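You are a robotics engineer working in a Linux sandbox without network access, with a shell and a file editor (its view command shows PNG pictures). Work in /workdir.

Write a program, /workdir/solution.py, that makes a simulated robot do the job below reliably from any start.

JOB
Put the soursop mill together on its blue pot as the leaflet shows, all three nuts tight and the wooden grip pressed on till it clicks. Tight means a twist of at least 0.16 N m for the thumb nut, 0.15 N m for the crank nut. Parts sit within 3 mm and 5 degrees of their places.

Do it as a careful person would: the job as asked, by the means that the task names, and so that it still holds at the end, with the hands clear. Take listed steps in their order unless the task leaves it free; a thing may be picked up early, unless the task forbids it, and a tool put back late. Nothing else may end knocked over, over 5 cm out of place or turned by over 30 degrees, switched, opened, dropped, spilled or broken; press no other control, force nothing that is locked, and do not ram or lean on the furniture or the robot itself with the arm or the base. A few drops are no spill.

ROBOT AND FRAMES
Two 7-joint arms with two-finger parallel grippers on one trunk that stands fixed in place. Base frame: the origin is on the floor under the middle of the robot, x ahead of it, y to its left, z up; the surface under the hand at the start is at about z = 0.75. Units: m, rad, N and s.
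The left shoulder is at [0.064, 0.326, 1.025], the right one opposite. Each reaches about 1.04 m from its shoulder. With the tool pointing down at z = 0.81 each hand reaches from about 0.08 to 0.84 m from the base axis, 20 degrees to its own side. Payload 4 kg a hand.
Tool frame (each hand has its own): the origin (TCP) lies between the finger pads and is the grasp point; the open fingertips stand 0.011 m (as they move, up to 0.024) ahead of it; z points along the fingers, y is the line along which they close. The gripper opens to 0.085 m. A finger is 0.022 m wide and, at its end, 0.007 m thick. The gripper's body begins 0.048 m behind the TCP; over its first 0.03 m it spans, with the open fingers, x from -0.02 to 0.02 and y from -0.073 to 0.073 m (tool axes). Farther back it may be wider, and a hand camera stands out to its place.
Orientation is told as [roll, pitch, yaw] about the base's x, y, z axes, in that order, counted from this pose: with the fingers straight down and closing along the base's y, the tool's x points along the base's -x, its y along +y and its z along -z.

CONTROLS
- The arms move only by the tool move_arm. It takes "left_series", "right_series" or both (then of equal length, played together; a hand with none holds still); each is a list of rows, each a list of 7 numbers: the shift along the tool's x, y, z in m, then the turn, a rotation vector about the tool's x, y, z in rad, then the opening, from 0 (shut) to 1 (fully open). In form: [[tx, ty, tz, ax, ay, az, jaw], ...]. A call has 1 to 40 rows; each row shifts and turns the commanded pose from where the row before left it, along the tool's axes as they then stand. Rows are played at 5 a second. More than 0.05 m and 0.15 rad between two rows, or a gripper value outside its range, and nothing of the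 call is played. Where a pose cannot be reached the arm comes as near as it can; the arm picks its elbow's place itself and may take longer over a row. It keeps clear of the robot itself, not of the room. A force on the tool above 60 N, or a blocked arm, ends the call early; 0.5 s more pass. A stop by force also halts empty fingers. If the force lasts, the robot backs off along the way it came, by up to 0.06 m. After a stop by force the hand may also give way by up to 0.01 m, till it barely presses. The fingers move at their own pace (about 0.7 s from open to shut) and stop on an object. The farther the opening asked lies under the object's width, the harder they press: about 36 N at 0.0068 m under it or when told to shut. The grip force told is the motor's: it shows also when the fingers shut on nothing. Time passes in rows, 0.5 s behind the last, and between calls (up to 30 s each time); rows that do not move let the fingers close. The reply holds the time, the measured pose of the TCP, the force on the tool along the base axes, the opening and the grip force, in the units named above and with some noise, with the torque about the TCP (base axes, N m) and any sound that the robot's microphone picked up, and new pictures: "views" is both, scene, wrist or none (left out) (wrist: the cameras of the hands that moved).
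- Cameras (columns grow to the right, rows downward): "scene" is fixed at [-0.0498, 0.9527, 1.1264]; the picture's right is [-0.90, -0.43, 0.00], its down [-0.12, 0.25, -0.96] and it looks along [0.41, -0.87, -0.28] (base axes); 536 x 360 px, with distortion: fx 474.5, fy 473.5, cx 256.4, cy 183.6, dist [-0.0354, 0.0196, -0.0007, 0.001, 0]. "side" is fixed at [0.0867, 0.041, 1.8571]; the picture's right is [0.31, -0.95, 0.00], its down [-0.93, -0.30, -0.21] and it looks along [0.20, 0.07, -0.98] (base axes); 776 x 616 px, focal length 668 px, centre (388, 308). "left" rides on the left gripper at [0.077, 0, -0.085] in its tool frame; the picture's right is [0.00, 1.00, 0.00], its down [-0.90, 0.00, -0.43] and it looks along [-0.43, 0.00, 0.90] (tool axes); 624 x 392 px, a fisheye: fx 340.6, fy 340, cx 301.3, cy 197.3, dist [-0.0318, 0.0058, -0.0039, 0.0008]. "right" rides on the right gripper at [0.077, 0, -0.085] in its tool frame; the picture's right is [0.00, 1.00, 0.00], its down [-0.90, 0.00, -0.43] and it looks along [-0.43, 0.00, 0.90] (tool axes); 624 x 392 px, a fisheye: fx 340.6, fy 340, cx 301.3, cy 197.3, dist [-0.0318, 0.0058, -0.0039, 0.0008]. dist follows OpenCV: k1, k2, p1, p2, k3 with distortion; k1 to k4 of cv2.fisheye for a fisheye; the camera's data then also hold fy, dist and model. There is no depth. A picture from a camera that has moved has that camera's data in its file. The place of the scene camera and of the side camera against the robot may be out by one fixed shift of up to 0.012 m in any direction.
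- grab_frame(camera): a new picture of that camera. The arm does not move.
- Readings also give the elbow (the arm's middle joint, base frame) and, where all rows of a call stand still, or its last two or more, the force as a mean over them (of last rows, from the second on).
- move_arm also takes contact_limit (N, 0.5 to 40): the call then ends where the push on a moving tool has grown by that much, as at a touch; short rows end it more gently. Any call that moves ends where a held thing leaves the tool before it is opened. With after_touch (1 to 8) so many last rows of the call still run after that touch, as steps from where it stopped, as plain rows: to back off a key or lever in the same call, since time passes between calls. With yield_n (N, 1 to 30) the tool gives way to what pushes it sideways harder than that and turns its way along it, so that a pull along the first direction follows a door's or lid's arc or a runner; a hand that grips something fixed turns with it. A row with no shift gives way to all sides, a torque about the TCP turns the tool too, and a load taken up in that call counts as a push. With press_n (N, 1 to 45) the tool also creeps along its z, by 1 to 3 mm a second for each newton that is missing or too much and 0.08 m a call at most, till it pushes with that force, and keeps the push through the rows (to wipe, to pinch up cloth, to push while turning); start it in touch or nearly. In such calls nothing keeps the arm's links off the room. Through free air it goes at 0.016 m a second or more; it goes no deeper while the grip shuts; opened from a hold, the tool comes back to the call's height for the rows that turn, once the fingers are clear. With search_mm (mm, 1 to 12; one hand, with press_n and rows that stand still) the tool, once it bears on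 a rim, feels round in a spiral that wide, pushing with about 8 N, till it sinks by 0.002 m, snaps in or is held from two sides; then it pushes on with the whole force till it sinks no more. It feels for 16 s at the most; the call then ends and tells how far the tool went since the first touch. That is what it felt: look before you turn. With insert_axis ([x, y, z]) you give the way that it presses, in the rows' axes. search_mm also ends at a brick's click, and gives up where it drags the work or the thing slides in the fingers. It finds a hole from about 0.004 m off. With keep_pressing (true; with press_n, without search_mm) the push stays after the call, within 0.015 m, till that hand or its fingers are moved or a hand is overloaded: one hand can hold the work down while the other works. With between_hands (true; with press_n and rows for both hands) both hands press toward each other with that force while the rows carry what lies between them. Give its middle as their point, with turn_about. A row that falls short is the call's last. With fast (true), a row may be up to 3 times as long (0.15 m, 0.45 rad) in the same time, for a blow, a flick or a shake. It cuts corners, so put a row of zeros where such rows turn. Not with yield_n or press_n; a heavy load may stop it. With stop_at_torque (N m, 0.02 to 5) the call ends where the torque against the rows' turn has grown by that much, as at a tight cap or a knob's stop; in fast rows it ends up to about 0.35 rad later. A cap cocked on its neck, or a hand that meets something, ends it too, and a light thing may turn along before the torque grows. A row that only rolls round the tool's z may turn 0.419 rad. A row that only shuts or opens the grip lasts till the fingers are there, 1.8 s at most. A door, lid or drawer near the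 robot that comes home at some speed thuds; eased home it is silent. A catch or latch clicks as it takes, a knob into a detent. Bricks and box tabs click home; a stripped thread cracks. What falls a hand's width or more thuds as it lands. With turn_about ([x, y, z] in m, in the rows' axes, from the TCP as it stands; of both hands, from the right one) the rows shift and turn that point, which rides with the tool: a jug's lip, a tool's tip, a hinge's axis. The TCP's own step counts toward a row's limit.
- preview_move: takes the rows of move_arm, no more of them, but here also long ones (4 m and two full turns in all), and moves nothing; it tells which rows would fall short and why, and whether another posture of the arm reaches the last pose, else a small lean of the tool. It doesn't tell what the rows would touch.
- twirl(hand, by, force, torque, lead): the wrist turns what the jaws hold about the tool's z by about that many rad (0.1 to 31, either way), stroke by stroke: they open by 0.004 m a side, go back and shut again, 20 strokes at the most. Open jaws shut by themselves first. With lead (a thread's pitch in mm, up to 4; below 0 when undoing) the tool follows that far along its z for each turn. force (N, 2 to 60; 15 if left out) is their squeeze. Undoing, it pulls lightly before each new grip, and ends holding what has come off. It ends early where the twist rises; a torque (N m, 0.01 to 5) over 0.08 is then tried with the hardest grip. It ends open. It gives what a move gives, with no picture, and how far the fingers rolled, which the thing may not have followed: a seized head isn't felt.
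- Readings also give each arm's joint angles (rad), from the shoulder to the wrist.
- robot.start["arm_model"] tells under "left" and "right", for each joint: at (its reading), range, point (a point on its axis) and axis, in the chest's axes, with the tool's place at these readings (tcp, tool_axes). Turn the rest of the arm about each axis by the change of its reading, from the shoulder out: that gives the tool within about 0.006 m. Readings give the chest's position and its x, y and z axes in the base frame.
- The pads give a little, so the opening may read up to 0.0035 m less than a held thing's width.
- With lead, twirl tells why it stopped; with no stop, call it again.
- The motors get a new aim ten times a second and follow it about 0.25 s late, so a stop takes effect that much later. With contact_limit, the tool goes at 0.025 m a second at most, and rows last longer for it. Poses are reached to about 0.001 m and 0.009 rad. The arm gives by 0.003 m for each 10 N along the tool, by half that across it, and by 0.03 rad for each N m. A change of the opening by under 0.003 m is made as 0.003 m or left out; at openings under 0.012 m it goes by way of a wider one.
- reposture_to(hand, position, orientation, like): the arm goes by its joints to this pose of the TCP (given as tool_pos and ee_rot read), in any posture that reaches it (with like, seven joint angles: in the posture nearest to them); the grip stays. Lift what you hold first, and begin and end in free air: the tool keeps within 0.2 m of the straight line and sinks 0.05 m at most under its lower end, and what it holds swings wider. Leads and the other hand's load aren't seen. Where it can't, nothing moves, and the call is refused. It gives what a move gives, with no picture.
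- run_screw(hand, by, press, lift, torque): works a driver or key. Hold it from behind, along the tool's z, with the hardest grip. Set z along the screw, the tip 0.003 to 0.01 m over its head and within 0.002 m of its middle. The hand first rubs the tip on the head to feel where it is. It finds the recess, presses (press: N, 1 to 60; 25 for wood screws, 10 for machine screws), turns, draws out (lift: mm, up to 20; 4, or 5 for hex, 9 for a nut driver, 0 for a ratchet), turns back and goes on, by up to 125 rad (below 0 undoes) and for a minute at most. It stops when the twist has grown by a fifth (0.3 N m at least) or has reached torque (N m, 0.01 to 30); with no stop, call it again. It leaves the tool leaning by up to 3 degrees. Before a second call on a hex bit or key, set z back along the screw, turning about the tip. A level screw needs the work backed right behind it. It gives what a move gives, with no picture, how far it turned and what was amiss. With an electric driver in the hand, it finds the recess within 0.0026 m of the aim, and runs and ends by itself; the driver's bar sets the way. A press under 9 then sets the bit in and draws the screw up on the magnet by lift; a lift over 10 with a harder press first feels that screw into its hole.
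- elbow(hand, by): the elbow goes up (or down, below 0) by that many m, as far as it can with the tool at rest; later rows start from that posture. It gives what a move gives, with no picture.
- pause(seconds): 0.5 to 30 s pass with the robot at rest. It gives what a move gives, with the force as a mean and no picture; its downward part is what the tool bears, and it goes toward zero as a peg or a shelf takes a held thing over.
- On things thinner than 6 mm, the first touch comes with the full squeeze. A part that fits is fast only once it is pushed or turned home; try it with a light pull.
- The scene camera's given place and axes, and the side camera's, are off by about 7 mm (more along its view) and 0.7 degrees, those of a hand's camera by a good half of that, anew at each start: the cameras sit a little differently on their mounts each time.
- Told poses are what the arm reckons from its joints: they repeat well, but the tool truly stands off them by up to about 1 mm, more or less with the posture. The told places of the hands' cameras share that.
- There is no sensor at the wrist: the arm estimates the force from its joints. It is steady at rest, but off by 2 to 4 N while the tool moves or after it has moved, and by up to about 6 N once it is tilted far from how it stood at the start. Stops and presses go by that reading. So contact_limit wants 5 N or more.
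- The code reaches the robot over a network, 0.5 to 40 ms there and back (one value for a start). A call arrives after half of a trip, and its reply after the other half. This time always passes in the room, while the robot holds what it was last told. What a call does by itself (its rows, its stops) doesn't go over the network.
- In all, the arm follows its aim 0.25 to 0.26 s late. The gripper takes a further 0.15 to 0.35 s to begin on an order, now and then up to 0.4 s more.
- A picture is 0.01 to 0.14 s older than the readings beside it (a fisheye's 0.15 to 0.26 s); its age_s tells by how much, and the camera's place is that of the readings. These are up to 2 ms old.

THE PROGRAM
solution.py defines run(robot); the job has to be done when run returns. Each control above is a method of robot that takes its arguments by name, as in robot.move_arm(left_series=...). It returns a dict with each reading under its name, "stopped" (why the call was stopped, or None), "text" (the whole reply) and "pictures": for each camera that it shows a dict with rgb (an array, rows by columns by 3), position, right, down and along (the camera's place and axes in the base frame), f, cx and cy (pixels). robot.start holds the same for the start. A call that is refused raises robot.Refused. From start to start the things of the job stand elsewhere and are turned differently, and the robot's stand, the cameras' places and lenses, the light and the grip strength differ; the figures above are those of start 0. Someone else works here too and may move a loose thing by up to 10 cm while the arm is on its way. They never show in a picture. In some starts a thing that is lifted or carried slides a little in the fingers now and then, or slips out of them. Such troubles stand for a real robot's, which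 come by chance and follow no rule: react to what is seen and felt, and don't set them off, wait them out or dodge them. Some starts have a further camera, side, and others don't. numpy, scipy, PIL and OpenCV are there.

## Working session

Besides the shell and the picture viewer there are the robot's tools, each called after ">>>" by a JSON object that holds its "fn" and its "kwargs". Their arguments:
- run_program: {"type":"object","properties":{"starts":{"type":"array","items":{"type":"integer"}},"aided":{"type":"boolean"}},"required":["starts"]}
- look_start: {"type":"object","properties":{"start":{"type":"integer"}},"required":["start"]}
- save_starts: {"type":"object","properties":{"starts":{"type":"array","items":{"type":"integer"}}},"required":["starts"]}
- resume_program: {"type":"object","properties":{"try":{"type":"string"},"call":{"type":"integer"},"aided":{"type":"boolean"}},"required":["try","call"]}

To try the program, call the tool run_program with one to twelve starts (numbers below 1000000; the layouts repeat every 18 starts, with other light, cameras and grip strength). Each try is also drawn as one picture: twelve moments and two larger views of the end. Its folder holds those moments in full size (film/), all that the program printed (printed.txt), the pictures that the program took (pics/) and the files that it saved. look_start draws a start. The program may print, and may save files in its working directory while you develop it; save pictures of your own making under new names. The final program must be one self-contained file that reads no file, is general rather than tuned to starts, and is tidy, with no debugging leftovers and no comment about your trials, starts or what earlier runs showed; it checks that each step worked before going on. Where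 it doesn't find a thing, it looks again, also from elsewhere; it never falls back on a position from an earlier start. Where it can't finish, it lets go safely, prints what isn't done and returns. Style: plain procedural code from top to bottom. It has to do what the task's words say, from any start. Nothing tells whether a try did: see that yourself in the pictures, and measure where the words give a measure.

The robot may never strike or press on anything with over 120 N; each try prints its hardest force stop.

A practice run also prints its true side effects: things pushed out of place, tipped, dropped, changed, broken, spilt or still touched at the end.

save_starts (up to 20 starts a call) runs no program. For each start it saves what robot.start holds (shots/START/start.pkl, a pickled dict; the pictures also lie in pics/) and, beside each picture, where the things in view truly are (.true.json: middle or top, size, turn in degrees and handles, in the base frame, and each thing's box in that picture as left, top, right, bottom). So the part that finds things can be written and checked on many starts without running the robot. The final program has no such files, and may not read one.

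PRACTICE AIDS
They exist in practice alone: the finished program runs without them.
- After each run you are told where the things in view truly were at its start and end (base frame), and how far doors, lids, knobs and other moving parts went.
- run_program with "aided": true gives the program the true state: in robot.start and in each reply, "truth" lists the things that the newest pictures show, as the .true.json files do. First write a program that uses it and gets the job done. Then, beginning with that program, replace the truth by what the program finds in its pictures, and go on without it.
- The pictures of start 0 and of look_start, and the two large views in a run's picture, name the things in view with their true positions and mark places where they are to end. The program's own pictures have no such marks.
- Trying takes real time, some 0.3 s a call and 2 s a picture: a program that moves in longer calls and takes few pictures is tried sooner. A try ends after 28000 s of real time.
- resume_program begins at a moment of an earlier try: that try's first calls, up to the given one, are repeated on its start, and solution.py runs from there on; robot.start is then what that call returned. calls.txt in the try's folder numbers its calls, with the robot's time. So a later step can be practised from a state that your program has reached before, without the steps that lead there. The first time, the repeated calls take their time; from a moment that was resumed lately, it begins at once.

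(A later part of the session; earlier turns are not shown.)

```bash
cd /workdir && cat src/a_head.py src/c_parts.py src/f_arm.py
```

```text
"""Assemble the soursop mill on its blue pot, in the order of the leaflet.

Parts are found with the hand cameras: colour and outline give a first guess, then the edges of a
3-D model are fitted to several views. A pose is a 4 x 4 matrix; units are m, rad, N and s.
"""
from types import SimpleNamespace

import cv2
import numpy as np
from scipy import ndimage
from scipy.spatial import cKDTree
from scipy.spatial.transform import Rotation

MM = 0.001
TABLE = 0.750
BOARD = 0.758
RAILS = 0.768
UP = np.array([0.0, 0.0, 1.0])
HANDS = ("left", "right")
BOARDS = ("left board", "right board")

S = SimpleNamespace()  # the robot, its last readings and what is known of the room


class Trouble(Exception):
    """A step did not work."""


# ---------------------------------------------------------------- poses

def unit(v):
    v = np.asarray(v, float)
    return v / (np.linalg.norm(v, axis=-1, keepdims=True) + 1e-12)


def wrap(angle, period=2 * np.pi):
    return (angle + period / 2) % period - period / 2


def heading(angle):
    return np.array([np.cos(angle), np.sin(angle), 0.0])


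def azimuth(v):
    return np.arctan2(v[1], v[0])


def pose(position=(0, 0, 0), turn=(0, 0, 0)):
    """A pose from a position and a rotation vector or matrix."""
    T = np.eye(4)
    turn = np.array(turn, float)
    T[:3, :3] = turn if turn.ndim == 2 else cv2.Rodrigues(turn)[0]
    T[:3, 3] = position
    return T


def inv(T):
    return pose(-T[:3, :3].T @ T[:3, 3], T[:3, :3].T)


def apply(T, points):
    return np.asarray(points) @ T[:3, :3].T + T[:3, 3]


def turn_of(T):
    return Rotation.from_matrix(T[:3, :3]).as_rotvec()


def shifted(T, by):
    return pose(T[:3, 3] + by, T[:3, :3])


def turned(T, turn, about):
    """T turned about a point of the base frame."""
    return pose(about, turn) @ pose(-np.asarray(about)) @ T


def tilt(T):
    return np.arccos(np.clip(T[2, 2], -1, 1))


def levelled(T, to=0.0):
    """T with its z axis set upright, or to this tilt, by the shortest turn."""
    return turned(T, unit(np.cross(T[:3, 2], UP) + 1e-7 * T[:3, 0]) * (tilt(T) - to), T[:3, 3])


def spun(T, angle):
    """T turned about its own z axis."""
    return T @ pose(turn=UP * angle)


def gap(A, B):
    return np.linalg.norm(A[:3, 3] - B[:3, 3])


# ---------------------------------------------------------------- the parts, upright, with the origin under their middle

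def ring(r, z, x=0.0):
    """The mouth of a hole in a flat face."""
    return lathe([(r, z + 0.02), (0, z + 0.02)], x, sides=32)


def paddle(start):
    a, z = np.radians(start + np.linspace(0, 108.7, 13)), np.linspace(0, 21.8, 13)
    return loft([np.c_[r * np.cos(a), r * np.sin(a), z + up] for r, up in ((9, 0), (46, 0), (46, 2), (9, 2), (9, 0))],
                closed=False)


RIM = lathe(arc(77.2, 67.7, 2.35, -90, 270, 17), sides=72)
SHAFT = [lathe([(0, 3), (3.5, 3), (3.5, 14.6), (10, 14.6), (10, 24.5), (5, 24.5), (5, 79.7), (0, 79.7)], sides=24),
         box(-3.45, 3.45, -3.45, 3.45, 79.7, 91.2), lathe([(3, 91.2), (3, 101), (2, 102), (0, 102)], sides=16)]
STUD, PIN = 0.0899, 0.0555
EARS = [skin for x in (-1, 1) for skin in (
    box(91.2 * x - 11.1, 91.2 * x + 11.1, -11.5, 11.5, 61.2, 65.2),
    lathe([(2.9, 65.2), (2.9, 82), (2.4, 82.5), (0, 82.5)], x * STUD / MM, sides=16))]

PARTS = {
    "rim": shape(RIM),
    "ears": shape(*EARS),
    "stud": shape(lathe([(2.9, 0), (2.9, 10.5), (2.4, 11), (0, 11)], sides=24)),
    "shaft": shape(*SHAFT),
    "pot": shape(RIM, lathe([(0, 0), (77.5, 0), (77.5, 66), (75.5, 66), (75.5, 3), (0, 3)], sides=48)),
    "hopper": shape(*EARS, lathe([(43.8, 0), (55, 0), (55, 13), (71, 13), (74, 20), (83.6, 20), (83.6, 21.5), (58.3, 21.5),
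                                  (81.7, 65.5), (78.5, 65.5), (52.5, 14), (52.5, 3), (43.8, 3), (43.8, 0)], sides=64)),
    "leaflet": shape(loft([[(x, y, z) for y in np.linspace(210, -210, 15)]
                           for x, z in [*np.linspace((-97, 1), (56, 265), 14), (96, 0)]], closed=False)),
    "left board": shape(loft([[(x, y, 8) for y in np.linspace(134, -134, 6)] for x in np.linspace(-154, 154, 6)], closed=False)),
    "stands": shape(lathe([(8, 8), (8, 29), (4, 29), (4, 8)], 85, -70, 16), lathe([(4, 8), (4, 17.5), (0, 17.5)], -40, -30, 16),
                    box(-60, -20, 84, 92, 8, 18), box(-60, -20, 46, 54, 8, 18),
                    box(-135, -85, 56, 64, 8, 18), box(-135, -85, -64, -56, 8, 18)),
    "sieve": shape(lathe([(0, 0), (51, 0), (51, 3), (8, 3)], sides=48), ring(45.8, 3),
                   telling(lathe([(8, 3), (8, 19), (5.2, 19), (3.9, 17.5), (3.9, 6), (0, 6)], sides=24))),
    "rotor": shape(paddle(0), paddle(180), *SHAFT),
    "spring": shape(lathe([(6.8, 0), (8.4, 0), (8.4, 21.5), (6.8, 21.5), (6.8, 0)], sides=24)),
    "bush": shape(lathe([(5.7, 0), (11.2, 0), (11.2, 9.1), (5.7, 9.1), (5.7, 0)])),
    "bar": shape(box(-102.6, 102.6, -11.85, 11.85, 0, 6), ring(5.8, 6), ring(3.7, 6, 89.9), ring(3.7, 6, -89.9)),
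    "first thumb nut": shape(lathe([(3.4, 0), (7, 0), (7, 5.5), (12.5, 5.5), (12.5, 16), (3.4, 16), (3.4, 0)])),
    "crank": shape(prism(arc(57.5, 0, 9.8, -90, 90, 13) + arc(-7.1, 6.2, 3.6, 90, 180, 5) + arc(-7.1, -6.2, 3.6, 180, 270, 5),
                         0, 12), telling(box(-3.9, 3.9, -3.9, 3.9, 12, 12.02)), box(-3.9, 3.9, -3.9, 3.9, -0.02, 0),
                   telling(lathe([(4, 12), (4, 28.5), (2.5, 30), (0, 30)], PIN / MM, sides=20))),
    "crank nut": shape(lathe([(0, 9), (3.4, 9), (3.4, 0), (7.5, 0), (7.5, 5.3), (14.6, 5.3, 1.8), (14.6, 12.6, 1.8),
                              (13, 16, 1.8), (0, 18)], sides=48, lobes=6)),
    "grip": shape(lathe([(0, 5), (4, 5), (4, 0), (9.7, 0), (10.7, 1), (10.7, 20), (13.4, 28.8), (12.9, 36.9), (5.7, 41.7),
                         (0, 42)])),
}
PARTS["second thumb nut"], PARTS["right board"] = PARTS["first thumb nut"], PARTS["left board"]


SEATS = {  # in the leaflet's order: the hand that mounts a part, what it sits on, and where on that (mm)
    "hopper": ("left", "pot", (0, 0, 50)),
    "sieve": ("left", "hopper", (0, 0, 3.5)),
    "rotor": ("right", "sieve", (0, 0, 6)),
    "spring": ("right", "rotor", (0, 0, 24.5)),
    "bush": ("right", "rotor", (0, 0, 46)),
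    "bar": ("right", "hopper", (0, 0, 65.3)),
    "first thumb nut": ("left", "hopper", (STUD / MM, 0, 71.4)),
    "second thumb nut": ("left", "hopper", (-STUD / MM, 0, 71.4)),
    "crank": ("right", "rotor", (0, 0, 79.7)),
    "crank nut": ("right", "crank", (0, 0, 12)),
    "grip": ("right", "crank", (PIN / MM, 0, 12)),
}


# ---------------------------------------------------------------- arms

DOWN = pose(turn=(0, np.pi, 0))
OPEN = 0.085
WRIST = 0.3094
CAMERA_SLANT = 0.4448
CAMERA = pose([0.0769, 0, -0.0844], (0, -CAMERA_SLANT, 0)) @ pose(turn=UP * np.pi / 2)


def note(reply):
    S.now.update(reply)
    S.clicked |= any(sound in str(reply.get("heard")) for sound in ("snap", "click"))
    return reply


def reading(hand, name):
    return np.array(S.now[f"{hand}_{name}"], float)


def lose_aim(hand):
    """After a call that moves the hand by its own lights, its pose has to stand in for its aim."""
    S.aim[hand], S.samples[hand] = tool(hand), 0


def tool(hand):
    """The measured pose of the TCP."""
    turn = Rotation.from_euler("xyz", reading(hand, "ee_rot")).as_matrix()
    return pose(reading(hand, "tool_pos"), turn @ DOWN[:3, :3])


def down_at(position, yaw=np.pi):
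    return pose(position, UP * yaw) @ DOWN


HOME = {"left": down_at([0.36, 0.5, 1.15]), "right": down_at([0.36, -0.36, 1.15])}
EASY = np.array([0.2, 0.0, 1.2])  # a part is easy to stand up when its top points here


def other(hand):
    return HANDS[hand == "left"]


def width_of(hand):
    return float(reading(hand, "grip_width"))


def reach_of_tips(width):
    """How far the fingertips stand ahead of the TCP at this opening."""
    return np.sqrt(0.05715 ** 2 - (width / 2 - 0.0049) ** 2) - 0.0321


def forward(hand, joints):
    """The tool's pose, and a point and the direction of each joint's axis."""
    model = S.arms[hand]
    R, t = np.eye(3), np.zeros(3)
    points, axes = [], []
    for axis, point, change in zip(model["axis"], model["point"], joints - model["at"]):
        points.append(R @ point + t)
        axes.append(R @ axis)
        R = R @ cv2.Rodrigues(axis * change)[0]
        t = points[-1] - R @ point
    chest = np.array(S.now["chest position"])
    return pose(R @ model["tcp"] + t + chest, R @ model["tool_axes"].T), np.array(points) + chest, np.array(axes)


def solve_joints(hand, goal, joints, free=np.ones(7)):
    """The joint angles that reach the goal with the least change, or None."""
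    for _ in range(20):
        T, points, axes = forward(hand, joints)
        error = np.r_[goal[:3, 3] - T[:3, 3], 0.3 * turn_of(goal @ inv(T))]
        if np.abs(error).max() < 2e-4:
            return joints
        J = np.c_[np.cross(axes, T[:3, 3] - points), 0.3 * axes].T * free
        step = J.T @ np.linalg.solve(J @ J.T + 2e-5 * np.eye(6), error)
        joints = joints + step * min(1.0, 0.6 / np.abs(step).max())
    return None


def links(points):
    """Points along the arm, given those of its joints."""
    return np.vstack([np.linspace(points[1], points[3], 8), np.linspace(points[3], points[5], 6), points[6]])


def allowed(hand, joints, margin=0.08):
    """Within the joints' ranges, with the elbow high, and the links off the wall, the trunk and the resting arm."""
    low, high = S.arms[hand]["range"].T
    if joints is None or (joints < low + margin).any() or (joints > high - margin).any():
        return False
    points = forward(hand, joints)[1]
    return (points[3:, 1].min() > S.wall + 0.075 and points[3:6, 2].min() > TABLE + 0.15 and points[5, 0] > 0.15
            and np.linalg.norm(links(points)[:, None] - S.resting[other(hand)], axis=2).min() > 0.09 + margin)


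def shoulder(hand):
    return S.arms[hand]["point"][1] + S.now["chest position"]


def in_reach(hand, T):
    return 0.25 < np.linalg.norm(apply(T, -UP * WRIST) - shoulder(hand)) < 0.7325


def posture(hand, goal):
    """(strain, joints) of an easy elbow-up posture for the goal, or None."""
    if not in_reach(hand, goal):
        return None
    wrist = apply(goal, -UP * WRIST) - shoulder(hand)
    best = None
    for swivel in (0.0, 0.5, -0.5, 1.0, -1.0):
        if best and best[0] < abs(swivel) + 0.3:
            break
        seed = np.array([azimuth(wrist) * S.arms[hand]["axis"][0, 2], 0.6, swivel, 1.4, 0.0, 1.1, 0.0])
        seed[6] = -turn_of(inv(forward(hand, seed)[0]) @ goal)[2]
        found = solve_joints(hand, goal, seed, np.array([1, 1, 0, 1, 1, 1, 1]))
        if found is None:
            continue
        for joints in (wrap(found), wrap(found * [1, 1, 1, 1, 1, -1, 1] + [0, 0, 0, 0, np.pi, 0, np.pi])):
            strain = (abs(swivel) + 0.5 * abs(joints[4]) + 4 * max(0, 0.35 - abs(joints[5]))
                      + 2 * max(0, abs(joints[6]) - 2.4) + 2 * max(0, 0.45 - joints[3]))
            if allowed(hand, joints) and (best is None or strain < best[0]):
                best = (strain, joints)
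    return best


def between(A, B, count):
    """Even steps from A (left out) to B."""
    turn = turn_of(B @ inv(A))
    return [shifted(turned(A, turn * s, A[:3, 3]), (B[:3, 3] - A[:3, 3]) * s) for s in np.arange(1, count + 1) / count]


def step_count(A, B, shift=0.04, turn=0.13):
    return int(max(1, np.ceil(gap(A, B) / shift), np.ceil(np.linalg.norm(turn_of(inv(A) @ B)) / turn)))


def follow(hand, joints, goal):
    """The joints at the end of a straight move to the goal, or None if the arm cannot keep to it."""
    start = forward(hand, joints)[0]
    for T in between(start, goal, step_count(start, goal, 0.06, 0.3)):
        joints = solve_joints(hand, T, joints)
        if not allowed(hand, joints, 0.04):
            return None
    return joints


# ---------------------------------------------------------------- keeping clear

def hand_boxes(width):
    """Boxes (low corner, high corner) around the half of the hand with y > 0, in the tool's frame."""
    y, tip = width / 2 / MM, reach_of_tips(width) / MM
    return MM * np.array([
        [[-11, y, tip - 38], [11, y + 7.5, tip]],
        [[-11, y, tip - 38], [11, y + 14, tip - 10]],
        [[-19, y, tip - 55], [19, y + 28, tip - 32]],
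        [[-20, y * 0.8, -70], [20, max(y + 33, 54), tip - 52]],
        [[-20, 0, -100], [20, 64 + y / 4.5, -48]],
        [[-44, 0, -320], [44, 44, -70]],
        [[55, 0, -125], [100, 20, -66]],
        [[0, 0, -180], [95, 50, -120]]])


def hand_points(width, count=2):
    """A lattice of points in each of the hand's boxes, on both of its sides."""
    shares = np.indices([count] * 3).reshape(3, -1).T / (count - 1)
    low, high = hand_boxes(width).transpose(1, 0, 2)[:, :, None]
    half = low + shares * (high - low)
    return np.stack([half, half * [1, -1, 1]], 1)


def floor_under(points, margin=0.002):
    """The height of the table, or of a board that is taken as wider by the margin, under each point."""
    height = np.full(len(points), TABLE)
    for name in BOARDS:
        if name in S.places:
            height[(np.abs(apply(inv(S.places[name]), points)[:, :2]) < np.add([0.154, 0.134], margin)).all(1)] = BOARD
    return height


def obstacles(*left_out):
    """Points on all the things whose places are known."""
    clouds = [apply(T, PARTS[name].cloud) for name, T in S.places.items() if name not in left_out + BOARDS]
    return np.vstack(clouds + [np.zeros((1, 3))])


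def distance_to_hand(T, width, points):
    local = apply(inv(T), points)
    local = local[(np.abs(local[:, :2]) < 0.15).all(1) & (local[:, 2] < 0.08)]
    local[:, 1] = np.abs(local[:, 1])
    boxes = hand_boxes(width)
    outside = np.maximum(np.maximum(boxes[:, None, 0] - local, local - boxes[:, None, 1]), 0)
    return np.sqrt((outside ** 2).sum(2).min(initial=0.05 ** 2))


def clearance(T, width, points):
    """The least distance from the hand at T to the points, the wall and the table."""
    outer = apply(T, hand_points(width).reshape(-1, 3))
    return min(distance_to_hand(T, width, points), outer[:, 1].min() - S.wall, (outer[:, 2] - floor_under(outer)).min())


def way_is_clear(hand, poses, margin=0.012):
    """Whether the hand, with what it holds, keeps off everything at each of the poses."""
    points = np.r_[obstacles(), apply(tool(other(hand)), hand_points(width_of(other(hand)), 5).reshape(-1, 3))]
    for T in poses:
        if clearance(T, width_of(hand), points) < margin:
            return False
        if S.held[hand]:
            load = apply(T @ S.held[hand].pose, PARTS[S.held[hand].name].cloud)
            near = points[(np.abs(points - load.mean(0)) < np.ptp(load, axis=0) + 0.03).all(1)]
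            if load[:, 2].min() < BOARD + margin or len(near) and cKDTree(near).query(load[::3])[0].min() < margin:
                return False
    return True


# ---------------------------------------------------------------- moving

def check_load(hand):
    """Make sure that what the hand has taken is still between its fingers."""
    load = S.held[hand]
    if load and (width_of(hand) < max(0.5 * load.width, 0.001) or "left the tool" in (S.now["stopped"] or "")):
        S.held[hand] = None
        raise Trouble(f"the {load.name} slipped out of the fingers")


def play(hand, poses, **options):
    """Take the hand through the poses, one row each. Returns why it was stopped, or None."""
    for first in range(0, len(poses), 40):
        rows = []
        for T in poses[first:first + 40]:
            step = inv(S.aim[hand]) @ T
            rows.append([*map(float, step[:3, 3]), *map(float, turn_of(step)), float(S.opening[hand] / OPEN)])
            S.aim[hand] = T
        reply = note(S.robot.move_arm(**{hand + "_series": rows}, views="none", **options))
        if reply["stopped"] or "press_n" in options or "yield_n" in options:
            lose_aim(hand)
        check_load(hand)
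        if reply["stopped"]:
            return reply["stopped"]
    return None


def move(hand, goal, step=0.04, **options):
    """A straight move, with a short last row, which the arm follows most exactly. Returns why it was stopped."""
    start = S.aim[hand]
    count, fine = step_count(start, goal, step), step_count(start, goal, 0.004, 0.04)
    poses = between(start, goal, count)
    if fine > 2 * count:
        poses.insert(-1, between(start, goal, fine)[-2])
    return play(hand, poses, **options)


def rest(seconds=0.5):
    note(S.robot.pause(seconds=seconds))


def glide(hand, goal, step=0.04):
    """A straight move through free air, ending at rest. The readings refine the aim, which is not told."""
    stopped = move(hand, goal, step)
    if stopped:
        raise Trouble(f"the {hand} hand met something: {stopped}")
    rest()
    S.samples[hand] = min(S.samples[hand] + 1, 4)
    S.aim[hand] = between(goal, tool(hand), S.samples[hand])[0]
    if gap(goal, tool(hand)) > 0.005:
        S.aim[hand] = tool(hand)
        raise Trouble(f"the {hand} hand fell short of {goal[:3, 3].round(3)}")


def set_opening(hand, width):
    """Open or shut the fingers; returns the width that they come to."""
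    S.opening[hand] = float(np.clip(width, 0, OPEN))
    play(hand, [S.aim[hand]] * 3)
    return width_of(hand)


def prepare(hand, width):
    """Set the opening of the empty hand, after rising as far as the fingers need for that."""
    here, points = tool(hand), obstacles()
    rise = next((up for up in (0, 0.02, 0.04, 0.07) if clearance(shifted(here, UP * up), width, points) > 0.012), 0.1)
    if rise:
        glide(hand, shifted(S.aim[hand], UP * rise))
    set_opening(hand, width)


def swing(hand, goal, first, last, splits=2):
    """Go to the goal by the joints, from the first posture to the last; in halves where the arm refuses the whole."""
    angles = Rotation.from_matrix(goal[:3, :3] @ DOWN[:3, :3]).as_euler("xyz")
    try:
        reply = note(S.robot.reposture_to(hand=hand, position=goal[:3, 3].tolist(), orientation=angles.tolist(),
                                          like=last.tolist()))
    except S.robot.Refused:
        middle = (first + last) / 2
        return (splits > 0 and swing(hand, forward(hand, middle)[0], first, middle, splits - 1)
                and swing(hand, goal, middle, last, splits - 1))
    lose_aim(hand)
    check_load(hand)
    if reply["stopped"]:
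        raise Trouble(f"the {hand} arm met something: {reply['stopped']}")
    return True


def joint_way(first, last):
    return np.linspace(first, last, int(np.abs(last - first).max() / 0.06) + 3)[1:-1]


def travel(hand, goal):
    """Go to the goal in an easy posture, rising on the way as far as is needed; False if there is no clear way."""
    start, here = tool(hand), reading(hand, "joint angles")
    last = posture(hand, goal)
    if last is None:
        return False
    straight = follow(hand, here, goal) if step_count(start, goal) < 15 or gap(start, goal) < 0.1 else None
    if (straight is not None and np.abs(straight - last[1]).max() < 0.5
            and way_is_clear(hand, between(start, goal, 2 * step_count(start, goal))[:-1])):
        glide(hand, goal)
        return True
    for height in min(start[2, 3], goal[2, 3]) + np.array([0, 0.03, 0.06, 0.1, 0.14, 0.19, 0.25]):
        raised, over = (shifted(T, UP * max(0, height - T[2, 3])) for T in (start, goal))
        first, second = follow(hand, here, raised), follow(hand, last[1], over)
        if gap(start, raised) < MM:
            first = here
        if first is None or second is None:
            continue
        if not way_is_clear(hand, [forward(hand, joints)[0] for joints in joint_way(first, second)] + between(goal, over, 4)):
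            continue
        if gap(start, raised) > MM:
            glide(hand, raised)
        if swing(hand, over, first, second):
            glide(hand, goal) if gap(goal, over) > MM else rest()
            return True
        start, here = tool(hand), reading(hand, "joint angles")
    return False


def detour(hand, goal):
    """Swing to some posture, found by trial, from which the way to the goal is clear; False if there is none."""
    here, last = reading(hand, "joint angles"), posture(hand, goal)
    for spread in np.linspace(0.05, 0.6, 400 if last else 0):
        via = here + (last[1] - here) * S.chance.uniform(0, 1, 7) + S.chance.normal(0, spread, 7)
        way = np.r_[joint_way(here, via), joint_way(via, last[1])]
        if (all(allowed(hand, joints, 0.02) for joints in [via, *way[len(way) // 4::3]])
                and way_is_clear(hand, (forward(hand, joints)[0] for joints in way[:-3]), 0.008)
                and swing(hand, forward(hand, via)[0], here, via)):
            return True
        here = reading(hand, "joint angles")
    return False


def go(hand, goal):
    """Travel to the goal, by a detour or by way of the hand's resting place if need be."""
    if not (travel(hand, goal) or detour(hand, goal) and travel(hand, goal)
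            or (travel(hand, HOME[hand]) or detour(hand, HOME[hand])) and travel(hand, goal)):
        raise Trouble(f"no clear way for the {hand} hand to {goal[:3, 3].round(3)}")


def park(hand):
    if gap(tool(hand), HOME[hand]) > 0.02:
        go(hand, HOME[hand])


def begin(robot):
    S.robot, S.now = robot, dict(robot.start)
    S.arms = {hand: {key: np.array(value, float) for key, value in robot.start["arm_model"][hand].items()}
              for hand in HANDS}
    S.aim = {hand: tool(hand) for hand in HANDS}
    S.samples = {hand: 0 for hand in HANDS}
    S.opening = {hand: OPEN for hand in HANDS}
    S.held = {hand: None for hand in HANDS}
    S.mount = {hand: np.eye(4) for hand in HANDS}
    S.places, S.mounted, S.fast, S.wrong, S.wall = {}, [], [], [], -0.49
    S.before, S.troubled, S.clicked = None, False, False
    S.searches, S.chance = dict.fromkeys(SEATS, 0), np.random.default_rng(0)
    S.resting = {hand: np.zeros((1, 3)) for hand in HANDS}
    S.resting = {hand: links(forward(hand, posture(hand, HOME[hand])[1])[1]) for hand in HANDS}
```

```bash
cd /workdir && cat src/g_look.py src/i_grasp.py
```

```text
# ---------------------------------------------------------------- looking

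def mask_fingers(view, width):
    """Mark the pixels that the hand's own fingers hide."""
    for points in hand_points(width, 3)[:5].reshape(10, -1, 3):
        pixels = np.round(project(view, apply(view.tool, points))).astype(np.int32)
        cv2.fillConvexPoly(view.usable, cv2.convexHull(pixels), 0)
    view.usable[view.rgb.max(2) == 0] = 0
    view.usable = cv2.erode(view.usable, np.ones((5, 5), np.uint8), borderValue=0)


def without(view, things):
    """The view without the pixels that show these (name, pose)s."""
    covered = np.zeros_like(view.usable)
    for name, T in things:
        part = PARTS[name]
        front = ((apply(inv(T), view.pose[:3, 3]) - part.triangles[:, 0]) * part.normals).sum(1) > 0
        for triangle in np.round(project(view, apply(T, part.triangles[front]))).astype(np.int32):
            cv2.fillConvexPoly(covered, triangle, 1)
    return SimpleNamespace(**{**vars(view), "usable": view.usable * (1 - cv2.dilate(covered, np.ones((5, 5))))})


def painted_out(views, *kept):
    """The views without the known things, save those named."""
    return [without(view, [thing for thing in S.places.items() if thing[0] not in kept + BOARDS]) for view in views]


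def look(hand):
    """A view through the camera of the hand, which has to be at rest."""
    view = make_view(S.robot.grab_frame(camera=hand)["pictures"][hand], tool(hand), S.mount[hand])
    mask_fingers(view, width_of(hand))
    return view


def aimed_at(target, yaw, slant, distance):
    """The tool pose at which the camera looks at the target, at this slant from the vertical."""
    T = down_at((0, 0, 0), yaw) @ pose(turn=(0, CAMERA_SLANT - slant, 0))
    camera = T @ CAMERA
    return shifted(T, target - camera[:3, 2] * distance - camera[:3, 3])


def look_at(hand, target, viewpoints, distance):
    """Views of the target from as near each (yaw, slant) as the arm and the room allow."""
    changes = sorted(((a, b, c) for a in (0, 0.35, -0.35, 0.7, -0.7) for b in (0, 0.2, -0.2, 0.4, -0.4)
                      for c in (0, 0.025, 0.05, 0.09)), key=lambda x: abs(x[0]) + 1.5 * abs(x[1]) + 9 * x[2])
    views = []
    for yaw, slant in viewpoints:
        for turn, lean, farther in changes:
            T = aimed_at(target, yaw + turn, slant + lean, distance + farther)
            if way_is_clear(hand, [T], 0.015) and travel(hand, T):
                views.append(look(hand))
                break
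    return views


def circle(hand, target, distance):
    """Views from three sides with the hand upright over the target, so that the camera's errors cancel."""
    park(other(hand))
    if S.opening[hand] < 0.07:
        prepare(hand, OPEN)
    yaws = np.pi + np.array([-1.5, 0, 1.5]) * np.sign(tool(hand)[1, 0] or 1) * -1
    return look_at(hand, target, [(yaw, CAMERA_SLANT) for yaw in yaws], distance)


def survey(hand, again=0):
    """Views of the hand's half of the table from above; each time again, from other places."""
    park(other(hand))
    side, views = 1 if hand == "left" else -1, []
    for x, y in ((0.36, 0.36), (0.58, 0.36), (0.58, 0.18), (0.56, 0.0), (0.36, 0.12)):
        target = [x, 0.05 + side * y, TABLE] + heading(2.4 * again) * [0.02, 0.06, 0] * (again > 0)
        if travel(hand, aimed_at(target, np.pi, 0.15, 0.39)):
            views.append(look(hand))
    return views


def calibrate(hand, overviews):
    """Measure how the camera sits on the hand, by the pot's rim; returns whether the views agree."""
    park(other(hand))
    tour = np.radians([(90, 5), (90, 40), (180, 30), (270, 40), (270, 5)])
    views = look_at(hand, apply(S.places["pot"], UP * 0.068), tour, 0.2)
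    S.places["pot"], S.mount[hand] = fit_mount(hand, S.places["pot"], views)
    for view in overviews:
        view.pose = view.tool @ CAMERA @ S.mount[hand]
    agreeing = [view for view in overviews if match("rim", S.places["pot"], [view], spread=3) > 0.3]
    S.places["pot"], S.mount[hand] = fit_mount(hand, S.places["pot"], views + agreeing)
    for view in overviews:
        view.pose = view.tool @ CAMERA @ S.mount[hand]
    return len(views) >= 3 and min(match("rim", S.places["pot"], [view]) for view in views) > 0.35


# ---------------------------------------------------------------- taking and letting go

def grasps(width, z, depths, x=0.0, spins=range(0, 360, 15), leans=range(0, 91, 15), radius=0.0, slant=0.0, cost=0.0):
    """Ways to close the fingers on a point of a part (mm, degrees), with the tips a depth beyond it."""
    found = []
    for spin in np.radians(spins):
        point = pose([x * MM, 0, z * MM], UP * spin) @ pose([0, radius * MM, 0], [-np.radians(slant), 0, 0]) @ DOWN
        for lean in np.radians(sorted({*leans, *-np.array(leans)})):
            for depth in depths:
                G = point @ pose(turn=(0, lean, 0)) @ pose(UP * (depth * MM - reach_of_tips(width * MM)))
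                found.append(SimpleNamespace(pose=G, width=width * MM, cost=cost + 0.1 * (depths[0] - depth)))
    return found


GRASPS = {
    "hopper": grasps(3.5, 55, [10], leans=[0], radius=74.5, slant=26.8),
    "sieve": grasps(16, 12, [6.5, 3], leans=[0, 15]),
    "rotor": grasps(10, 70, [12]),
    "spring": grasps(17.8, 11, [4, 1.5, -0.5]),
    "bush": grasps(22.4, 4.5, [3, 1.5, -1]),
    "bar": grasps(23.7, 3, [2.5, 1.2], spins=[0, 180], leans=[0, 15]),
    "first thumb nut": grasps(25, 10.7, [5.5, 3.5, 1]),
    "crank": [grasp for x in (10, 22, 34) for grasp in grasps(20.8, 6, [4.5, 2, 0], x, [0, 180], [0, 15, 30], cost=x / 50)]
    + [grasp for slant in (90, -90) for grasp in grasps(12, 6, [5, 2], 25, [0, 180], [0, 15], slant=slant)]
    + grasps(8, 23, [2, 0.5], PIN / MM, [90, 270], [45, 60], cost=1),
    "crank nut": grasps(28.6, 9, [5, 3, 1]),
    "grip": grasps(26.8, 31, [8, 5, 2]),
}
GRASPS["second thumb nut"] = GRASPS["first thumb nut"]


def backed(T, by):
    return T @ pose(-UP * by)


def opening_for(name, T, grasp, points):
    """The widest opening, up to 10 mm a side, at which the fingers fit round the part at T, or None."""
    goal = T @ grasp.pose
    if clearance(goal, grasp.width, np.zeros((1, 3))) < 1.0 * MM:
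        return None
    own = apply(T, PARTS[name].cloud)
    for room in (0.02, 0.013, 0.008):
        width = min(grasp.width + room, OPEN)
        if all(clearance(backed(goal, by), width, points) > 1.0 * MM
               and distance_to_hand(backed(goal, by), width, np.r_[own, points]) > 2 * MM for by in (0, 0.02, 0.04, 0.07)):
            if distance_to_hand(goal, grasp.width, points) > 2 * MM:
                return width
    return None


def best_goal(hand, name, grasp, width, goals, rise, margin=0.0):
    """Of the (cost, pose) goals for a held part, the one that the hand reaches best; None if there is none."""
    points, best, back = obstacles(name), (np.inf, None), inv(grasp)
    for cost, goal in sorted(((c + 0.3 * abs(azimuth((T @ back)[:3, 0])), T) for c, T in goals), key=lambda g: g[0]):
        T = goal @ back
        if best[0] < cost + 0.3:
            break
        if in_reach(hand, T) and min(clearance(shifted(T, UP * up), width + 0.008, points) for up in (0.002 - margin, 0.02, 0.05)) > margin:
            high = posture(hand, shifted(T, UP * rise))
            if high and cost + high[0] < best[0] and follow(hand, high[1], T) is not None:
                best = (cost + high[0], goal)
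    return best[1]


def plan_pick(hand, name, goals, rise, most_lean):
    """(grasp, opening) by which the hand can take the part and also bring it to one of the goals, or None.

    At the goal the hand may lean by most_lean degrees.
    """
    T, points, best = S.places[name], obstacles(name), None
    options = []
    for grasp in GRASPS[name] if goals else ():
        here, lean = T @ grasp.pose, np.pi - tilt(goals[0][1] @ grasp.pose)
        if lean < np.radians(most_lean + 1) and here[2, 2] < -0.45 and in_reach(hand, here):
            options.append((grasp.cost + 2 * lean + 0.5 * (np.pi - tilt(here)) + 0.15 * abs(azimuth(here[:3, 0])), grasp))
    for cost, grasp in sorted(options, key=lambda option: option[0]):
        if best and best[0] <= cost + 0.1:
            break
        opening = opening_for(name, T, grasp, points)
        high = opening and posture(hand, backed(T @ grasp.pose, 0.06))
        if not high or follow(hand, high[1], T @ grasp.pose) is None:
            continue
        cost += 0.5 * high[0] + 40 * (grasp.width + 0.02 - opening)
        if (best is None or cost < best[0]) and best_goal(hand, name, inv(grasp.pose), grasp.width, goals, rise, 1.5 * MM) is not None:
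            best = (cost, grasp, opening)
    return best and best[1:]


def free_places(name, hands, T):
    """(cost, pose)s, 3 mm up, at which the part can be put down tilted as at T, with room around it, for these hands."""
    part, points = PARTS[name], obstacles(name)
    outline = (part.cloud - part.middle) @ T[:3, :3].T
    radius = np.linalg.norm(outline[:, :2], axis=1).max()
    cells = cells_at(TABLE)[::6, ::6][ndimage.distance_transform_edt(S.table)[::6, ::6] * CELL > radius + 0.03]
    cells[:, 2] = floor_under(cells, radius + 0.012)
    low, tall = (cKDTree(points[(points[:, 2] > z) & (points[:, 2] < 0.95), :2]).query(cells[:, :2])[0] - radius
                 for z in (0, TABLE + 0.055))
    room = np.minimum(np.minimum(low, tall / 2), (cells[:, 1] - S.wall) / 3.5)
    costs = 2 * np.linalg.norm(cells - apply(T, part.middle), axis=1) - 30 * np.minimum(room, 0.065)
    for hand in hands:
        costs += 15 * np.maximum(np.abs(np.linalg.norm(cells[:, :2] - shoulder(hand)[:2], axis=1) - 0.47) - 0.08, 0)
    costs += 20 * np.maximum(0.42 - cells[:, 0], 0) * (tilt(T) > 0.5)
    costs[(room < 0.02) | (cells[:, 2] != floor_under(cells, -radius - 0.006))] = np.inf
    places = []
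    while len(places) < 60 and np.isfinite(costs).any():
        cost, cell = costs.min(), cells[costs.argmin()]
        for spin in np.arange(12) * np.pi / 6:
            place = pose(cell + UP * (0.003 - outline[:, 2].min()), UP * spin) @ pose(turn=T[:3, :3]) @ pose(-part.middle)
            places.append((cost - 2 * place[:2, 2] @ unit(EASY[:2] - cell[:2]), place))
        costs[np.linalg.norm(cells - cell, axis=1) < 0.07] = np.inf
    return places


def seen_in_hand(name, start, view, slides=(0,)):
    """How the view shows the part to sit in the fingers, how well that fits, and how many pixels it is from start."""
    own = SimpleNamespace(**{**vars(view), "pose": inv(view.tool) @ view.pose})
    slack = [0.0005 + 0.003 * abs(view.tool[2, 0]), 0.0005, 0.003, 0.01, 0.05 if PARTS[name].radius > 0.035 else 0.01, 0.01]
    found = [fit(name, shifted(start, UP * slide), [own], slack, (8, 6, 4, 3, 2, 1.5, 1, 1), about=inv(start)[:3, 3])
             for slide in slides]
    seen = max(found, key=lambda T: match(name, T, [own]) + 0.05 * (T is found[0]))
    here, there = (project(own, apply(T, PARTS[name].cloud)) for T in (seen, start))
    return seen, match(name, seen, [own]), np.linalg.norm(here - there, axis=1).max()


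def inspect(hand, view):
    """Allow for a slide of the held part since it was last seen; returns whether it still sits well."""
    load = S.held[hand]
    seen, score, pixels = seen_in_hand(load.name, load.seen, view, (0, 0.004, 0.008))
    if pixels > 4:
        load.pose, load.seen = seen @ inv(load.seen) @ load.pose, seen
    return score > 0.25 and pixels < 25


def take(hand, name, grasp, opening):
    """Close the fingers on the part and lift it."""
    park(other(hand))
    prepare(hand, opening)
    T = S.places[name]
    goal = T @ grasp.pose
    back = next((by for by in (0.04, 0.055, 0.07) if way_is_clear(hand, [backed(goal, by)])), 0.085)
    go(hand, backed(goal, back))
    views = painted_out([look(hand)], name)
    seen = fit(name, T, views, [0.004, 0.004, 0.0002, 0.003, 0.003, 0.01], (6, 4, 3, 2, 1.5, 1))
    if gap(seen, T) > (0.003 if tilt(T) < 1 else 0.005) or match(name, seen, views) < 0.2:
        raise Trouble(f"the {name} is no longer where it was")
    glide(hand, backed(goal, 0.022))
    if move(hand, goal, 0.004, contact_limit=8) and gap(tool(hand), goal) > 0.0015:
        raise Trouble(f"the fingers met something at the {name}")
    width = set_opening(hand, 0)
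    if abs(width - grasp.width) > min(3 * MM, 0.7 * grasp.width):
        raise Trouble(f"the fingers missed the {name}")
    held = inv(tool(hand)) @ S.places.pop(name)
    held[1, 3] = inv(grasp.pose)[1, 3]
    S.held[hand] = SimpleNamespace(name=name, pose=held, width=width, seen=seen_in_hand(name, held, look(hand))[0])
    below = obstacles()
    below = below[np.linalg.norm(below[:, :2] - T[:2, 3], axis=1) < PARTS[name].radius]
    rise = max(0.05, below[:, 2].max(initial=0) - T[2, 3] + 0.02)
    play(hand, [shifted(goal, UP * up) for up in (0.002, 0.005, 0.01, 0.016)])
    glide(hand, shifted(goal, UP * rise), 0.02)


def carrying(hand, T):
    """The tool's pose at which the held part is at T."""
    return T @ inv(S.held[hand].pose)


def lower(hand, goal, step=0.0015, limit=6):
    """Bring the held part down until it bears; returns how far above the goal that is."""
    move(hand, carrying(hand, shifted(goal, -UP * 0.002)), step, contact_limit=limit)
    return (tool(hand) @ S.held[hand].pose)[2, 3] - goal[2, 3]


def let_go(hand, room=0.01):
    """Open the fingers a little and draw them back."""
    S.held[hand] = None
    set_opening(hand, width_of(hand) + room)
    move(hand, backed(S.aim[hand], 0.01), 0.005)
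    move(hand, backed(S.aim[hand], 0.04), 0.02)
    rest()
    if gap(tool(hand), S.aim[hand]) > 0.003:
        lose_aim(hand)


def set_down(hand, places):
    """Put the held part down at one of the free places."""
    load = S.held[hand]
    goal = best_goal(hand, load.name, load.pose, load.width, places, 0.05)
    if goal is None:
        raise Trouble(f"no place to set the {load.name} down")
    go(hand, carrying(hand, shifted(goal, UP * 0.05)))
    inspect(hand, look(hand))
    glide(hand, carrying(hand, shifted(goal, UP * 0.016)), 0.015)
    lower(hand, shifted(goal, -UP * 0.008), 0.002)
    S.places[load.name] = shifted(goal, -UP * 0.003)
    let_go(hand)


def rearrange(hand, name):
    """Stand the part where the hand can take it well, else lay it there, else move a neighbour."""
    for thing in [name] + neighbours(name, 0.04):
        T = S.places[thing]
        attitudes = [T] if thing == "rotor" and tilt(T) < 1 else [levelled(T), levelled(T, min(tilt(T), np.pi / 2))]
        for carrier in (hand, other(hand)):
            for attitude in attitudes:
                places = free_places(thing, {hand, carrier}, attitude)
                plan = plan_pick(carrier, thing, places, 0.05, 60)
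                if plan:
                    take(carrier, thing, *plan)
                    return set_down(carrier, places)
    raise Trouble(f"there is no way to take the {name}")


def fetch(hand, name, goals, rise):
    """Take the part in a way that suits its goals. One that is tipped, hemmed in or too far is put elsewhere first."""
    for _ in range(5):
        locate(hand, name)
        upright = tilt(S.places[name]) < np.radians({"sieve": 25, "rotor": 50, "crank": 12}.get(name, 8))
        if upright and name not in ("sieve", "rotor", "crank"):
            S.places[name] = levelled(S.places[name])
        plan = upright and plan_pick(hand, name, goals, rise, 0 if "nut" in name else 30)
        if plan:
            return take(hand, name, *plan)
        rearrange(hand, name)
    raise Trouble(f"the {name} could not be taken upright")


def stand_up(name):
    """Stand up a round part that lies on its side, before anything sets it rolling; returns whether it stood."""
    if name not in S.places or tilt(S.places[name]) > 1:
        locate("right", name)
    if tilt(S.places[name]) < 1:
        return True
    rearrange("right", name)
    return False
```

```bash
cd /workdir && cat tmp/lg.sh; cat tmp/sum.py; python3 tmp/sum.py 034 grip 2>&1 | cut -c1-400 | head -60
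```

```text
# lg.sh run from to  -> log + trace lines of these calls
d=$(ls -d /workdir/runs/$1*|head -1)
( awk -v a=$2 -v b=$3 '{c=substr($1,2)+0; if(c>=a&&c<=b){$1="";$2=""; print c".5",$0}}' $d/log.txt | sed 's/stopped in row/row/; s/the force on the tool changed by as much.*/TOUCH/' | cut -c1-${W:-200}
[ -z "$4" ] && awk -v a=$2 -v b=$3 '$1>=a&&$1<=b&&$3!="pause"&&$3!="grab_frame"' $d/trace.txt | sed 's/  */ /g; s/\[ /[/g; s/move_arm/mv/; s/stopped in row/row/' | cut -c1-150 ) | sort -s -n -k1,1
# compact digest of run logs: python3 tmp/sum.py 016 [parts...]
import sys,glob,re,numpy as np
def nums(s): return np.array([float(x) for x in re.findall(r'-?\d+\.?\d*',s)])
for d in sorted(glob.glob('/workdir/runs/'+sys.argv[1]+'*')):
    out=[]; cur=''; ref=None; part=''
    for l in open(d+'/log.txt'):
        c=l[1:l.index(' ')] if l.startswith('[') else ''; b=l[l.index(']')+1:].strip() if l.startswith('[') else ''
        if b.startswith('CHECKPOINT'):
            n=b.split()[1]; ref=None; k=n.partition('_')[2]
            if k and k==part: cur+=f' |{c}'
            else: out.append(cur); cur=f' {n[:14]}:'; part=k
        elif b.startswith('recognise'):
            m=re.match(r'recognise (.*?) \[.*?\] (\S+) .*tilt (\S+)@.*?(TRUE-ME (\[.*\]) tilt (\d+))?( yaw \S+)?$',b)
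            if m and (m[1].replace(' ','_')==part or not part):
                t=re.search(r'TRUE-ME (\[.*\]) tilt (\d+)',b); e=np.linalg.norm(nums(t[1])) if t else 0
                cur+=f' R{m[2][1:]}'+(f't{float(m[3]):.0f}' if float(m[3])>3 else '')+(f'(e{e:.0f})' if e>2 else '')+(f'(T{t[2]})' if t and abs(int(t[2])-float(m[3]))>5 else '')
        elif b.startswith('take '): m=re.search(r'lean (\d+) tooltilt (\d+)',b); cur+=f' take{c}'+(f'/L{m[1]}' if m[1]!='0' else '')
        elif b.startswith('taken'):
            v=nums(b); cur+=f'(off {v[2]:.1f},{v[4]:.1f})' if abs(v[2])>1 or abs(v[4])>1.2 else ''
        elif b.startswith('SLIDE'): cur+=' '+b
        elif b.startswith('set_down'): cur+=' down'; ref=None
        elif b.startswith('lower'):
            v=nums(b[b.index('short'):]); cur+=f' {v[0]:.1f}'+('' if ref is None else f'@{v[1]-ref[0]:.1f},{v[2]-ref[1]:.1f}'); ref=v[1:3] if ref is None else ref
        elif b.startswith('twirl '):
            v=re.search(r'rolled: (\S+)',b); cur+=f' tw{float(v[1]):.1f}'+'!'*('torque asked' in b)+'?'*('nothing' in b or 'too hard' in b) if v else ' tw?'
        elif b.startswith('inhand'):
            v=nums(b[b.index('score'):]); cur+=f' h{v[0]:.1f}/{v[1]:.0f}' if (v[0]<0.35 or (v[1]>3 and 'take' not in cur[-12:])) else ''
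        elif b.startswith('onseat'):
            v=nums(b[b.index('score'):]); cur+=f' S{v[0]:.2f}'+(f'({np.hypot(v[1],v[2]):.1f},{v[3]:.1f},t{v[4]:.0f})' if v[0]>0.25 else '')
        elif b.startswith(('FENCE','STRADDLE','PRESSED','TURN','DETOUR')): cur+=' '+b[:13]
        elif b.startswith('stock'): cur+=' STOCK'
        elif b.startswith('FIND MILL'): cur+=' FINDMILL'
        elif b.startswith('PRINT'): cur+=f' <{c} {b[b.find(":")+2:][:60]}>'
        elif b.startswith('REFUSED'): cur+=' REFUSED'
        if 'heard' in b: cur+=f' *{c}'+re.search(r'heard: (\w+)',b)[1]
    print(d.split('/')[-1])
    for o in out+[cur]:
        if o and (len(sys.argv)<3 or any(a in o[:20] for a in sys.argv[2:])): print(o[:420])
034_start58
034_start59
 982_grip: S0.14 R.55 take1001/L15 -3.2 PRESSED False |1027 S0.14 R.07t85(e118)(T142) STOCK STOCK STOCK STOCK <1182 the grip was not found.> |1184 S0.10 STOCK STOCK STOCK <1295 the grip was not found.> |1297 S0.17 <1306 the grip was not found.> |1308 S0.14 <1317 the grip was not found.> |1319 S0.15 <1328 the grip was not found.> |1330 S0.14 <1339 the grip was not found.> |1341 S0.13 <1350 the grip
034_start60
 762_grip: S0.13 R.56 take781 -3.0 PRESSED False |807 S0.12 R.08t85(e87)(T32) STOCK STOCK STOCK STOCK <962 the grip was not found.> |964 S0.15 STOCK STOCK STOCK <1075 the grip was not found.> |1077 S0.12 <1086 the grip was not found.> |1088 S0.14 <1097 the grip was not found.> |1099 S0.14 <1108 the grip was not found.> |1110 S0.13 <1119 the grip was not found.> |1121 S0.14 <1130 the grip was not f
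034_start61
 1003_grip: S0.16 R.40 take1022 -2.4 PRESSED False |1049 S0.12 R.07t85(e89)(T32) STOCK R.14t85(e557)(T32) STOCK STOCK STOCK <1213 the grip was not found.> |1215 S0.13 STOCK STOCK R.12t85(e565)(T32) STOCK <1335 the grip was not found.> |1337 S0.18 <1346 the grip was not found.> |1348 S0.16 <1357 the grip was not found.> |1359 S0.16 <1368 the grip was not found.> |1370 S0.17 <1379 the grip was not f
034_start62
034_start63
 1049_grip: S0.13 R.58 take1067 -1.8 PRESSED False |1091 S0.15 R.08t85(e123)(T0) STOCK STOCK STOCK STOCK <1246 the grip was not found.> |1248 S0.19 STOCK STOCK STOCK R.19t85(e465)(T0) <1368 the grip was not found.> |1370 S0.19 <1379 the grip was not found.> |1381 S0.20 <1390 the grip was not found.> |1392 S0.19 <1401 the grip was not found.> |1403 S0.19 <1412 the grip was not found.> |1414 S0.19 <
034_start64
 842_grip: S0.14 R.61 take861 -0.2 PRESSED False |885 S0.19 R.11t85(e83) STOCK STOCK STOCK STOCK <1040 the grip was not found.> |1042 S0.20 STOCK R.25t85(e442) STOCK STOCK <1162 the grip was not found.> |1164 S0.20 <1173 the grip was not found.> |1175 S0.19 <1184 the grip was not found.> |1186 S0.20 <1195 the grip was not found.> |1197 S0.19 <1206 the grip was not found.> |1208 S0.20 <1217 the gri
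034_start65
 831_grip: S0.11 R.57 take850 -2.9 PRESSED False |874 S0.16 R.08t85(e123)(T0) STOCK R.20t85(e395)(T0) STOCK R.24t85(e424)(T0) STOCK STOCK <1047 the grip was not found.> |1049 S0.11 STOCK STOCK R.20t85(e342)(T0) STOCK <1169 the grip was not found.> |1171 S0.12 <1180 the grip was not found.> |1182 S0.12 <1191 the grip was not found.> |1193 S0.13 <1202 the grip was not found.> |1204 S0.13 <1213 the g
034_start66
034_start67
```

```bash
cd /workdir && for s in "59 982 1003" "60 762 775" "61 1003 1015" "63 1049 1062" "64 842 855" "65 831 843"; do set -- $s; echo == $1; grep -E "STATE freed" runs/034_start$1/log.txt | cut -c1-200; sh tmp/lg.sh 034_start$1 $2 $3 x | grep -E "fit crank|onseat"; done
```

```text
== 59
[930 2116s] STATE freed | N+573 off 0 hop 68 rotor -31/t0 crank 149/t0/z905 nut z911 F [-0.5  2.6  0.7]
982.5   fit crank [976, 979, 982] [522.7 121.9 889.5] tilt 3.6@65 yaw 64.5 d [-1. -0.6 -0.4] m [0.33 0.13 0.08] TRUE-ME [-37.3 -13.3 2.3] tilt 0 yaw 149.0
982.5   onseat crank nut score 0.56 off [-1.7 -0.9 1.5] tilt 1.1 yaw 37.8 seat [523. 122.6 901.5] tilt 0.0@0 yaw 64.5 TRUE-ME [-0.2 0.5 -1. ] tilt 0 yaw 100.0
991.5   fit crank [985, 988, 991] [522.1 121.2 889.3] tilt 3.8@52 yaw 54.5 d [-0.8 -0.6 -0.2] m [0.14 0.14 0.22] TRUE-ME [-41.1 -10. 2.6] tilt 0 yaw 149.0
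991.5   onseat grip score 0.14 off [-4.3 0.8 -0.9] tilt 1.9 yaw 54.6 seat [554.7 167. 897.6] tilt 0.0@0 yaw 54.5 TRUE-ME [ -14.1 -270.8 -138.6] tilt 0 yaw -157.0
== 60
[751 1791s] STATE freed | N+477 off 0 hop 67 rotor 178/t0 crank 178/t0/z905 nut z911 F [ 2.8 -0.1  0.5]
762.5   fit crank [756, 759, 762] [526.7 102.3 890.7] tilt 6.0@76 yaw 55.2 d [ 0.1 -0.6 -0.1] m [0.12 0.11 0.21] TRUE-ME [-45.1 -24.9 2.2] tilt 0 yaw 178.0
762.5   onseat crank nut score 0.53 off [-1.1 -2.1 0.6] tilt 0.8 yaw 76.0 seat [527. 103.5 902.6] tilt 0.0@0 yaw 55.2 TRUE-ME [ 0.2 -0.3 -1.2] tilt 0 yaw -45.0
771.5   fit crank [765, 768, 771] [526.9 102. 890.3] tilt 6.3@75 yaw 94.1 d [ 0.2 -0.2 -0.5] m [0.14 0.13 0.28] TRUE-ME [-27.3 -29.7 2.8] tilt 0 yaw 178.0
771.5   onseat grip score 0.13 off [ 0.1 -0.4 6.3] tilt 2.7 yaw 94.1 seat [523.3 158.4 896.4] tilt 0.0@0 yaw 94.1 TRUE-ME [ 47.8 -297.6 -144.7] tilt 0 yaw -53.0
== 61
[992 2172s] STATE freed | N+463 off 0 hop -118 rotor 169/t0 crank 169/t0/z905 nut z911 F [-1.3  0.7 -1. ]
1003.5   fit crank [997, 1000, 1003] [602.9 -35.2 891. ] tilt 5.4@101 yaw 65.0 d [-0.6 0.5 0.3] m [0.21 0.12 0.16] TRUE-ME [-40.6 -23.7 1.3] tilt 0 yaw 169.0
1003.5   onseat crank nut score 0.57 off [-1. -2.8 0.3] tilt 0.7 yaw 66.3 seat [602.7 -34.1 902.9] tilt 0.0@0 yaw 65.0 TRUE-ME [-0.7 0. -1.2] tilt 0 yaw 6.0
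1012.5   fit crank [1006, 1009, 1012] [602.5 -34.8 890.7] tilt 5.9@91 yaw 96.5 d [-0.6 0.1 -0.3] m [0.08 0.12 0.36] TRUE-ME [-25.3 -26.7 2.3] tilt 0 yaw 169.0
1012.5   onseat grip score 0.16 off [1.9 1.2 1.5] tilt 3.1 yaw 96.3 seat [596.2 21.3 896.9] tilt 0.0@0 yaw 96.5 TRUE-ME [-171.2 -185.4 -148.3] tilt 0 yaw -21.0
== 63
[1038 2253s] STATE freed | N+2 off 7 hop 50 rotor 144/t1 crank -29/t1/z905 nut z911 F [1.  0.  2.3]
1049.5   fit crank [1043, 1046, 1049] [379.7 55.9 890.3] tilt 5.4@59 yaw 42.5 d [ 0.7 0.1 -0.3] m [0.09 0.18 0.18] TRUE-ME [ 1.8 -34.2 2.4] tilt 1 yaw -29.0
1049.5   onseat crank nut score 0.44 off [-0.5 -1.6 0.2] tilt 0.6 yaw 39.1 seat [380.3 56.9 902.2] tilt 0.0@0 yaw 42.5 TRUE-ME [-0.7 0.8 -0.4] tilt 1 yaw -141.0
1058.5   fit crank [1052, 1055, 1058] [379.8 56.2 890.3] tilt 5.3@58 yaw 41.8 d [-0.1 -0.1 0. ] m [0.16 0.16 0.14] TRUE-ME [ 1.5 -34.1 2.3] tilt 1 yaw -29.0
1058.5   onseat grip score 0.13 off [ 2.9 -2.4 7.6] tilt 5.9 yaw 41.8 seat [421.6 94. 897.3] tilt 0.0@0 yaw 41.8 TRUE-ME [ 40.2 -363.9 -146.8] tilt 0 yaw -14.0
== 64
[831 1939s] STATE freed | N+217 off 14 hop -114 rotor -26/t0 crank -12/t0/z904 nut z911 F [ 0.1 -0.4 -0.8]
842.5   fit crank [836, 839, 842] [451.9 70. 890.3] tilt 5.9@103 yaw 61.9 d [ 0.5 -0.3 -0.1] m [0.05 0.16 0.26] TRUE-ME [ 14.2 -31.4 1. ] tilt 0 yaw -12.0
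842.5   onseat crank nut score 0.54 off [-0.8 -0.8 0.2] tilt 0.9 yaw 86.1 seat [451.6 71.2 902.2] tilt 0.0@0 yaw 61.9 TRUE-ME [ 0.4 0.5 -0.3] tilt 0 yaw 27.0
851.5   fit crank [845, 848, 851] [451.7 71.5 890.4] tilt 6.9@127 yaw 55.9 d [-0.4 1.2 0.1] m [0.16 0.16 0.22] TRUE-ME [ 12.5 -31.3 -0.2] tilt 0 yaw -12.0
851.5   onseat grip score 0.14 off [ 0.9 -2. -0.6] tilt 3.4 yaw 55.9 seat [482. 118.5 900.1] tilt 0.0@0 yaw 55.9 TRUE-ME [ 53.3 -256.1 -141.5] tilt 0 yaw -15.0
== 65
[820 1936s] STATE freed | N+573 off 13 hop -122 rotor 143/t0 crank 156/t0/z904 nut z911 F [-1.   0.3 -1.3]
831.5   fit crank [825, 828, 831] [453.4 52.6 889.6] tilt 5.2@75 yaw 77.1 d [ 0.1 -0.1 -0.1] m [0.22 0.13 0.14] TRUE-ME [-34. -18.4 2. ] tilt 0 yaw 156.0
831.5   onseat crank nut score 0.54 off [-1.7 -1. 0.2] tilt 0.9 yaw 94.9 seat [453.7 53.6 901.6] tilt 0.0@0 yaw 77.1 TRUE-ME [ 0.1 -0.6 0.3] tilt 0 yaw -25.0
840.5   fit crank [834, 837, 840] [454.3 53.1 889.9] tilt 5.1@71 yaw 53.8 d [0.9 0.3 0.3] m [0.2 0.16 0.08] TRUE-ME [-45.4 -14.1 1.6] tilt 0 yaw 156.0
840.5   onseat grip score 0.11 off [-0.2 -1.5 -1.5] tilt 2.0 yaw 53.8 seat [487.3 98.7 897.1] tilt 0.0@0 yaw 53.8 TRUE-ME [ 84.2 -297.9 -137.6] tilt 0 yaw -136.0
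```

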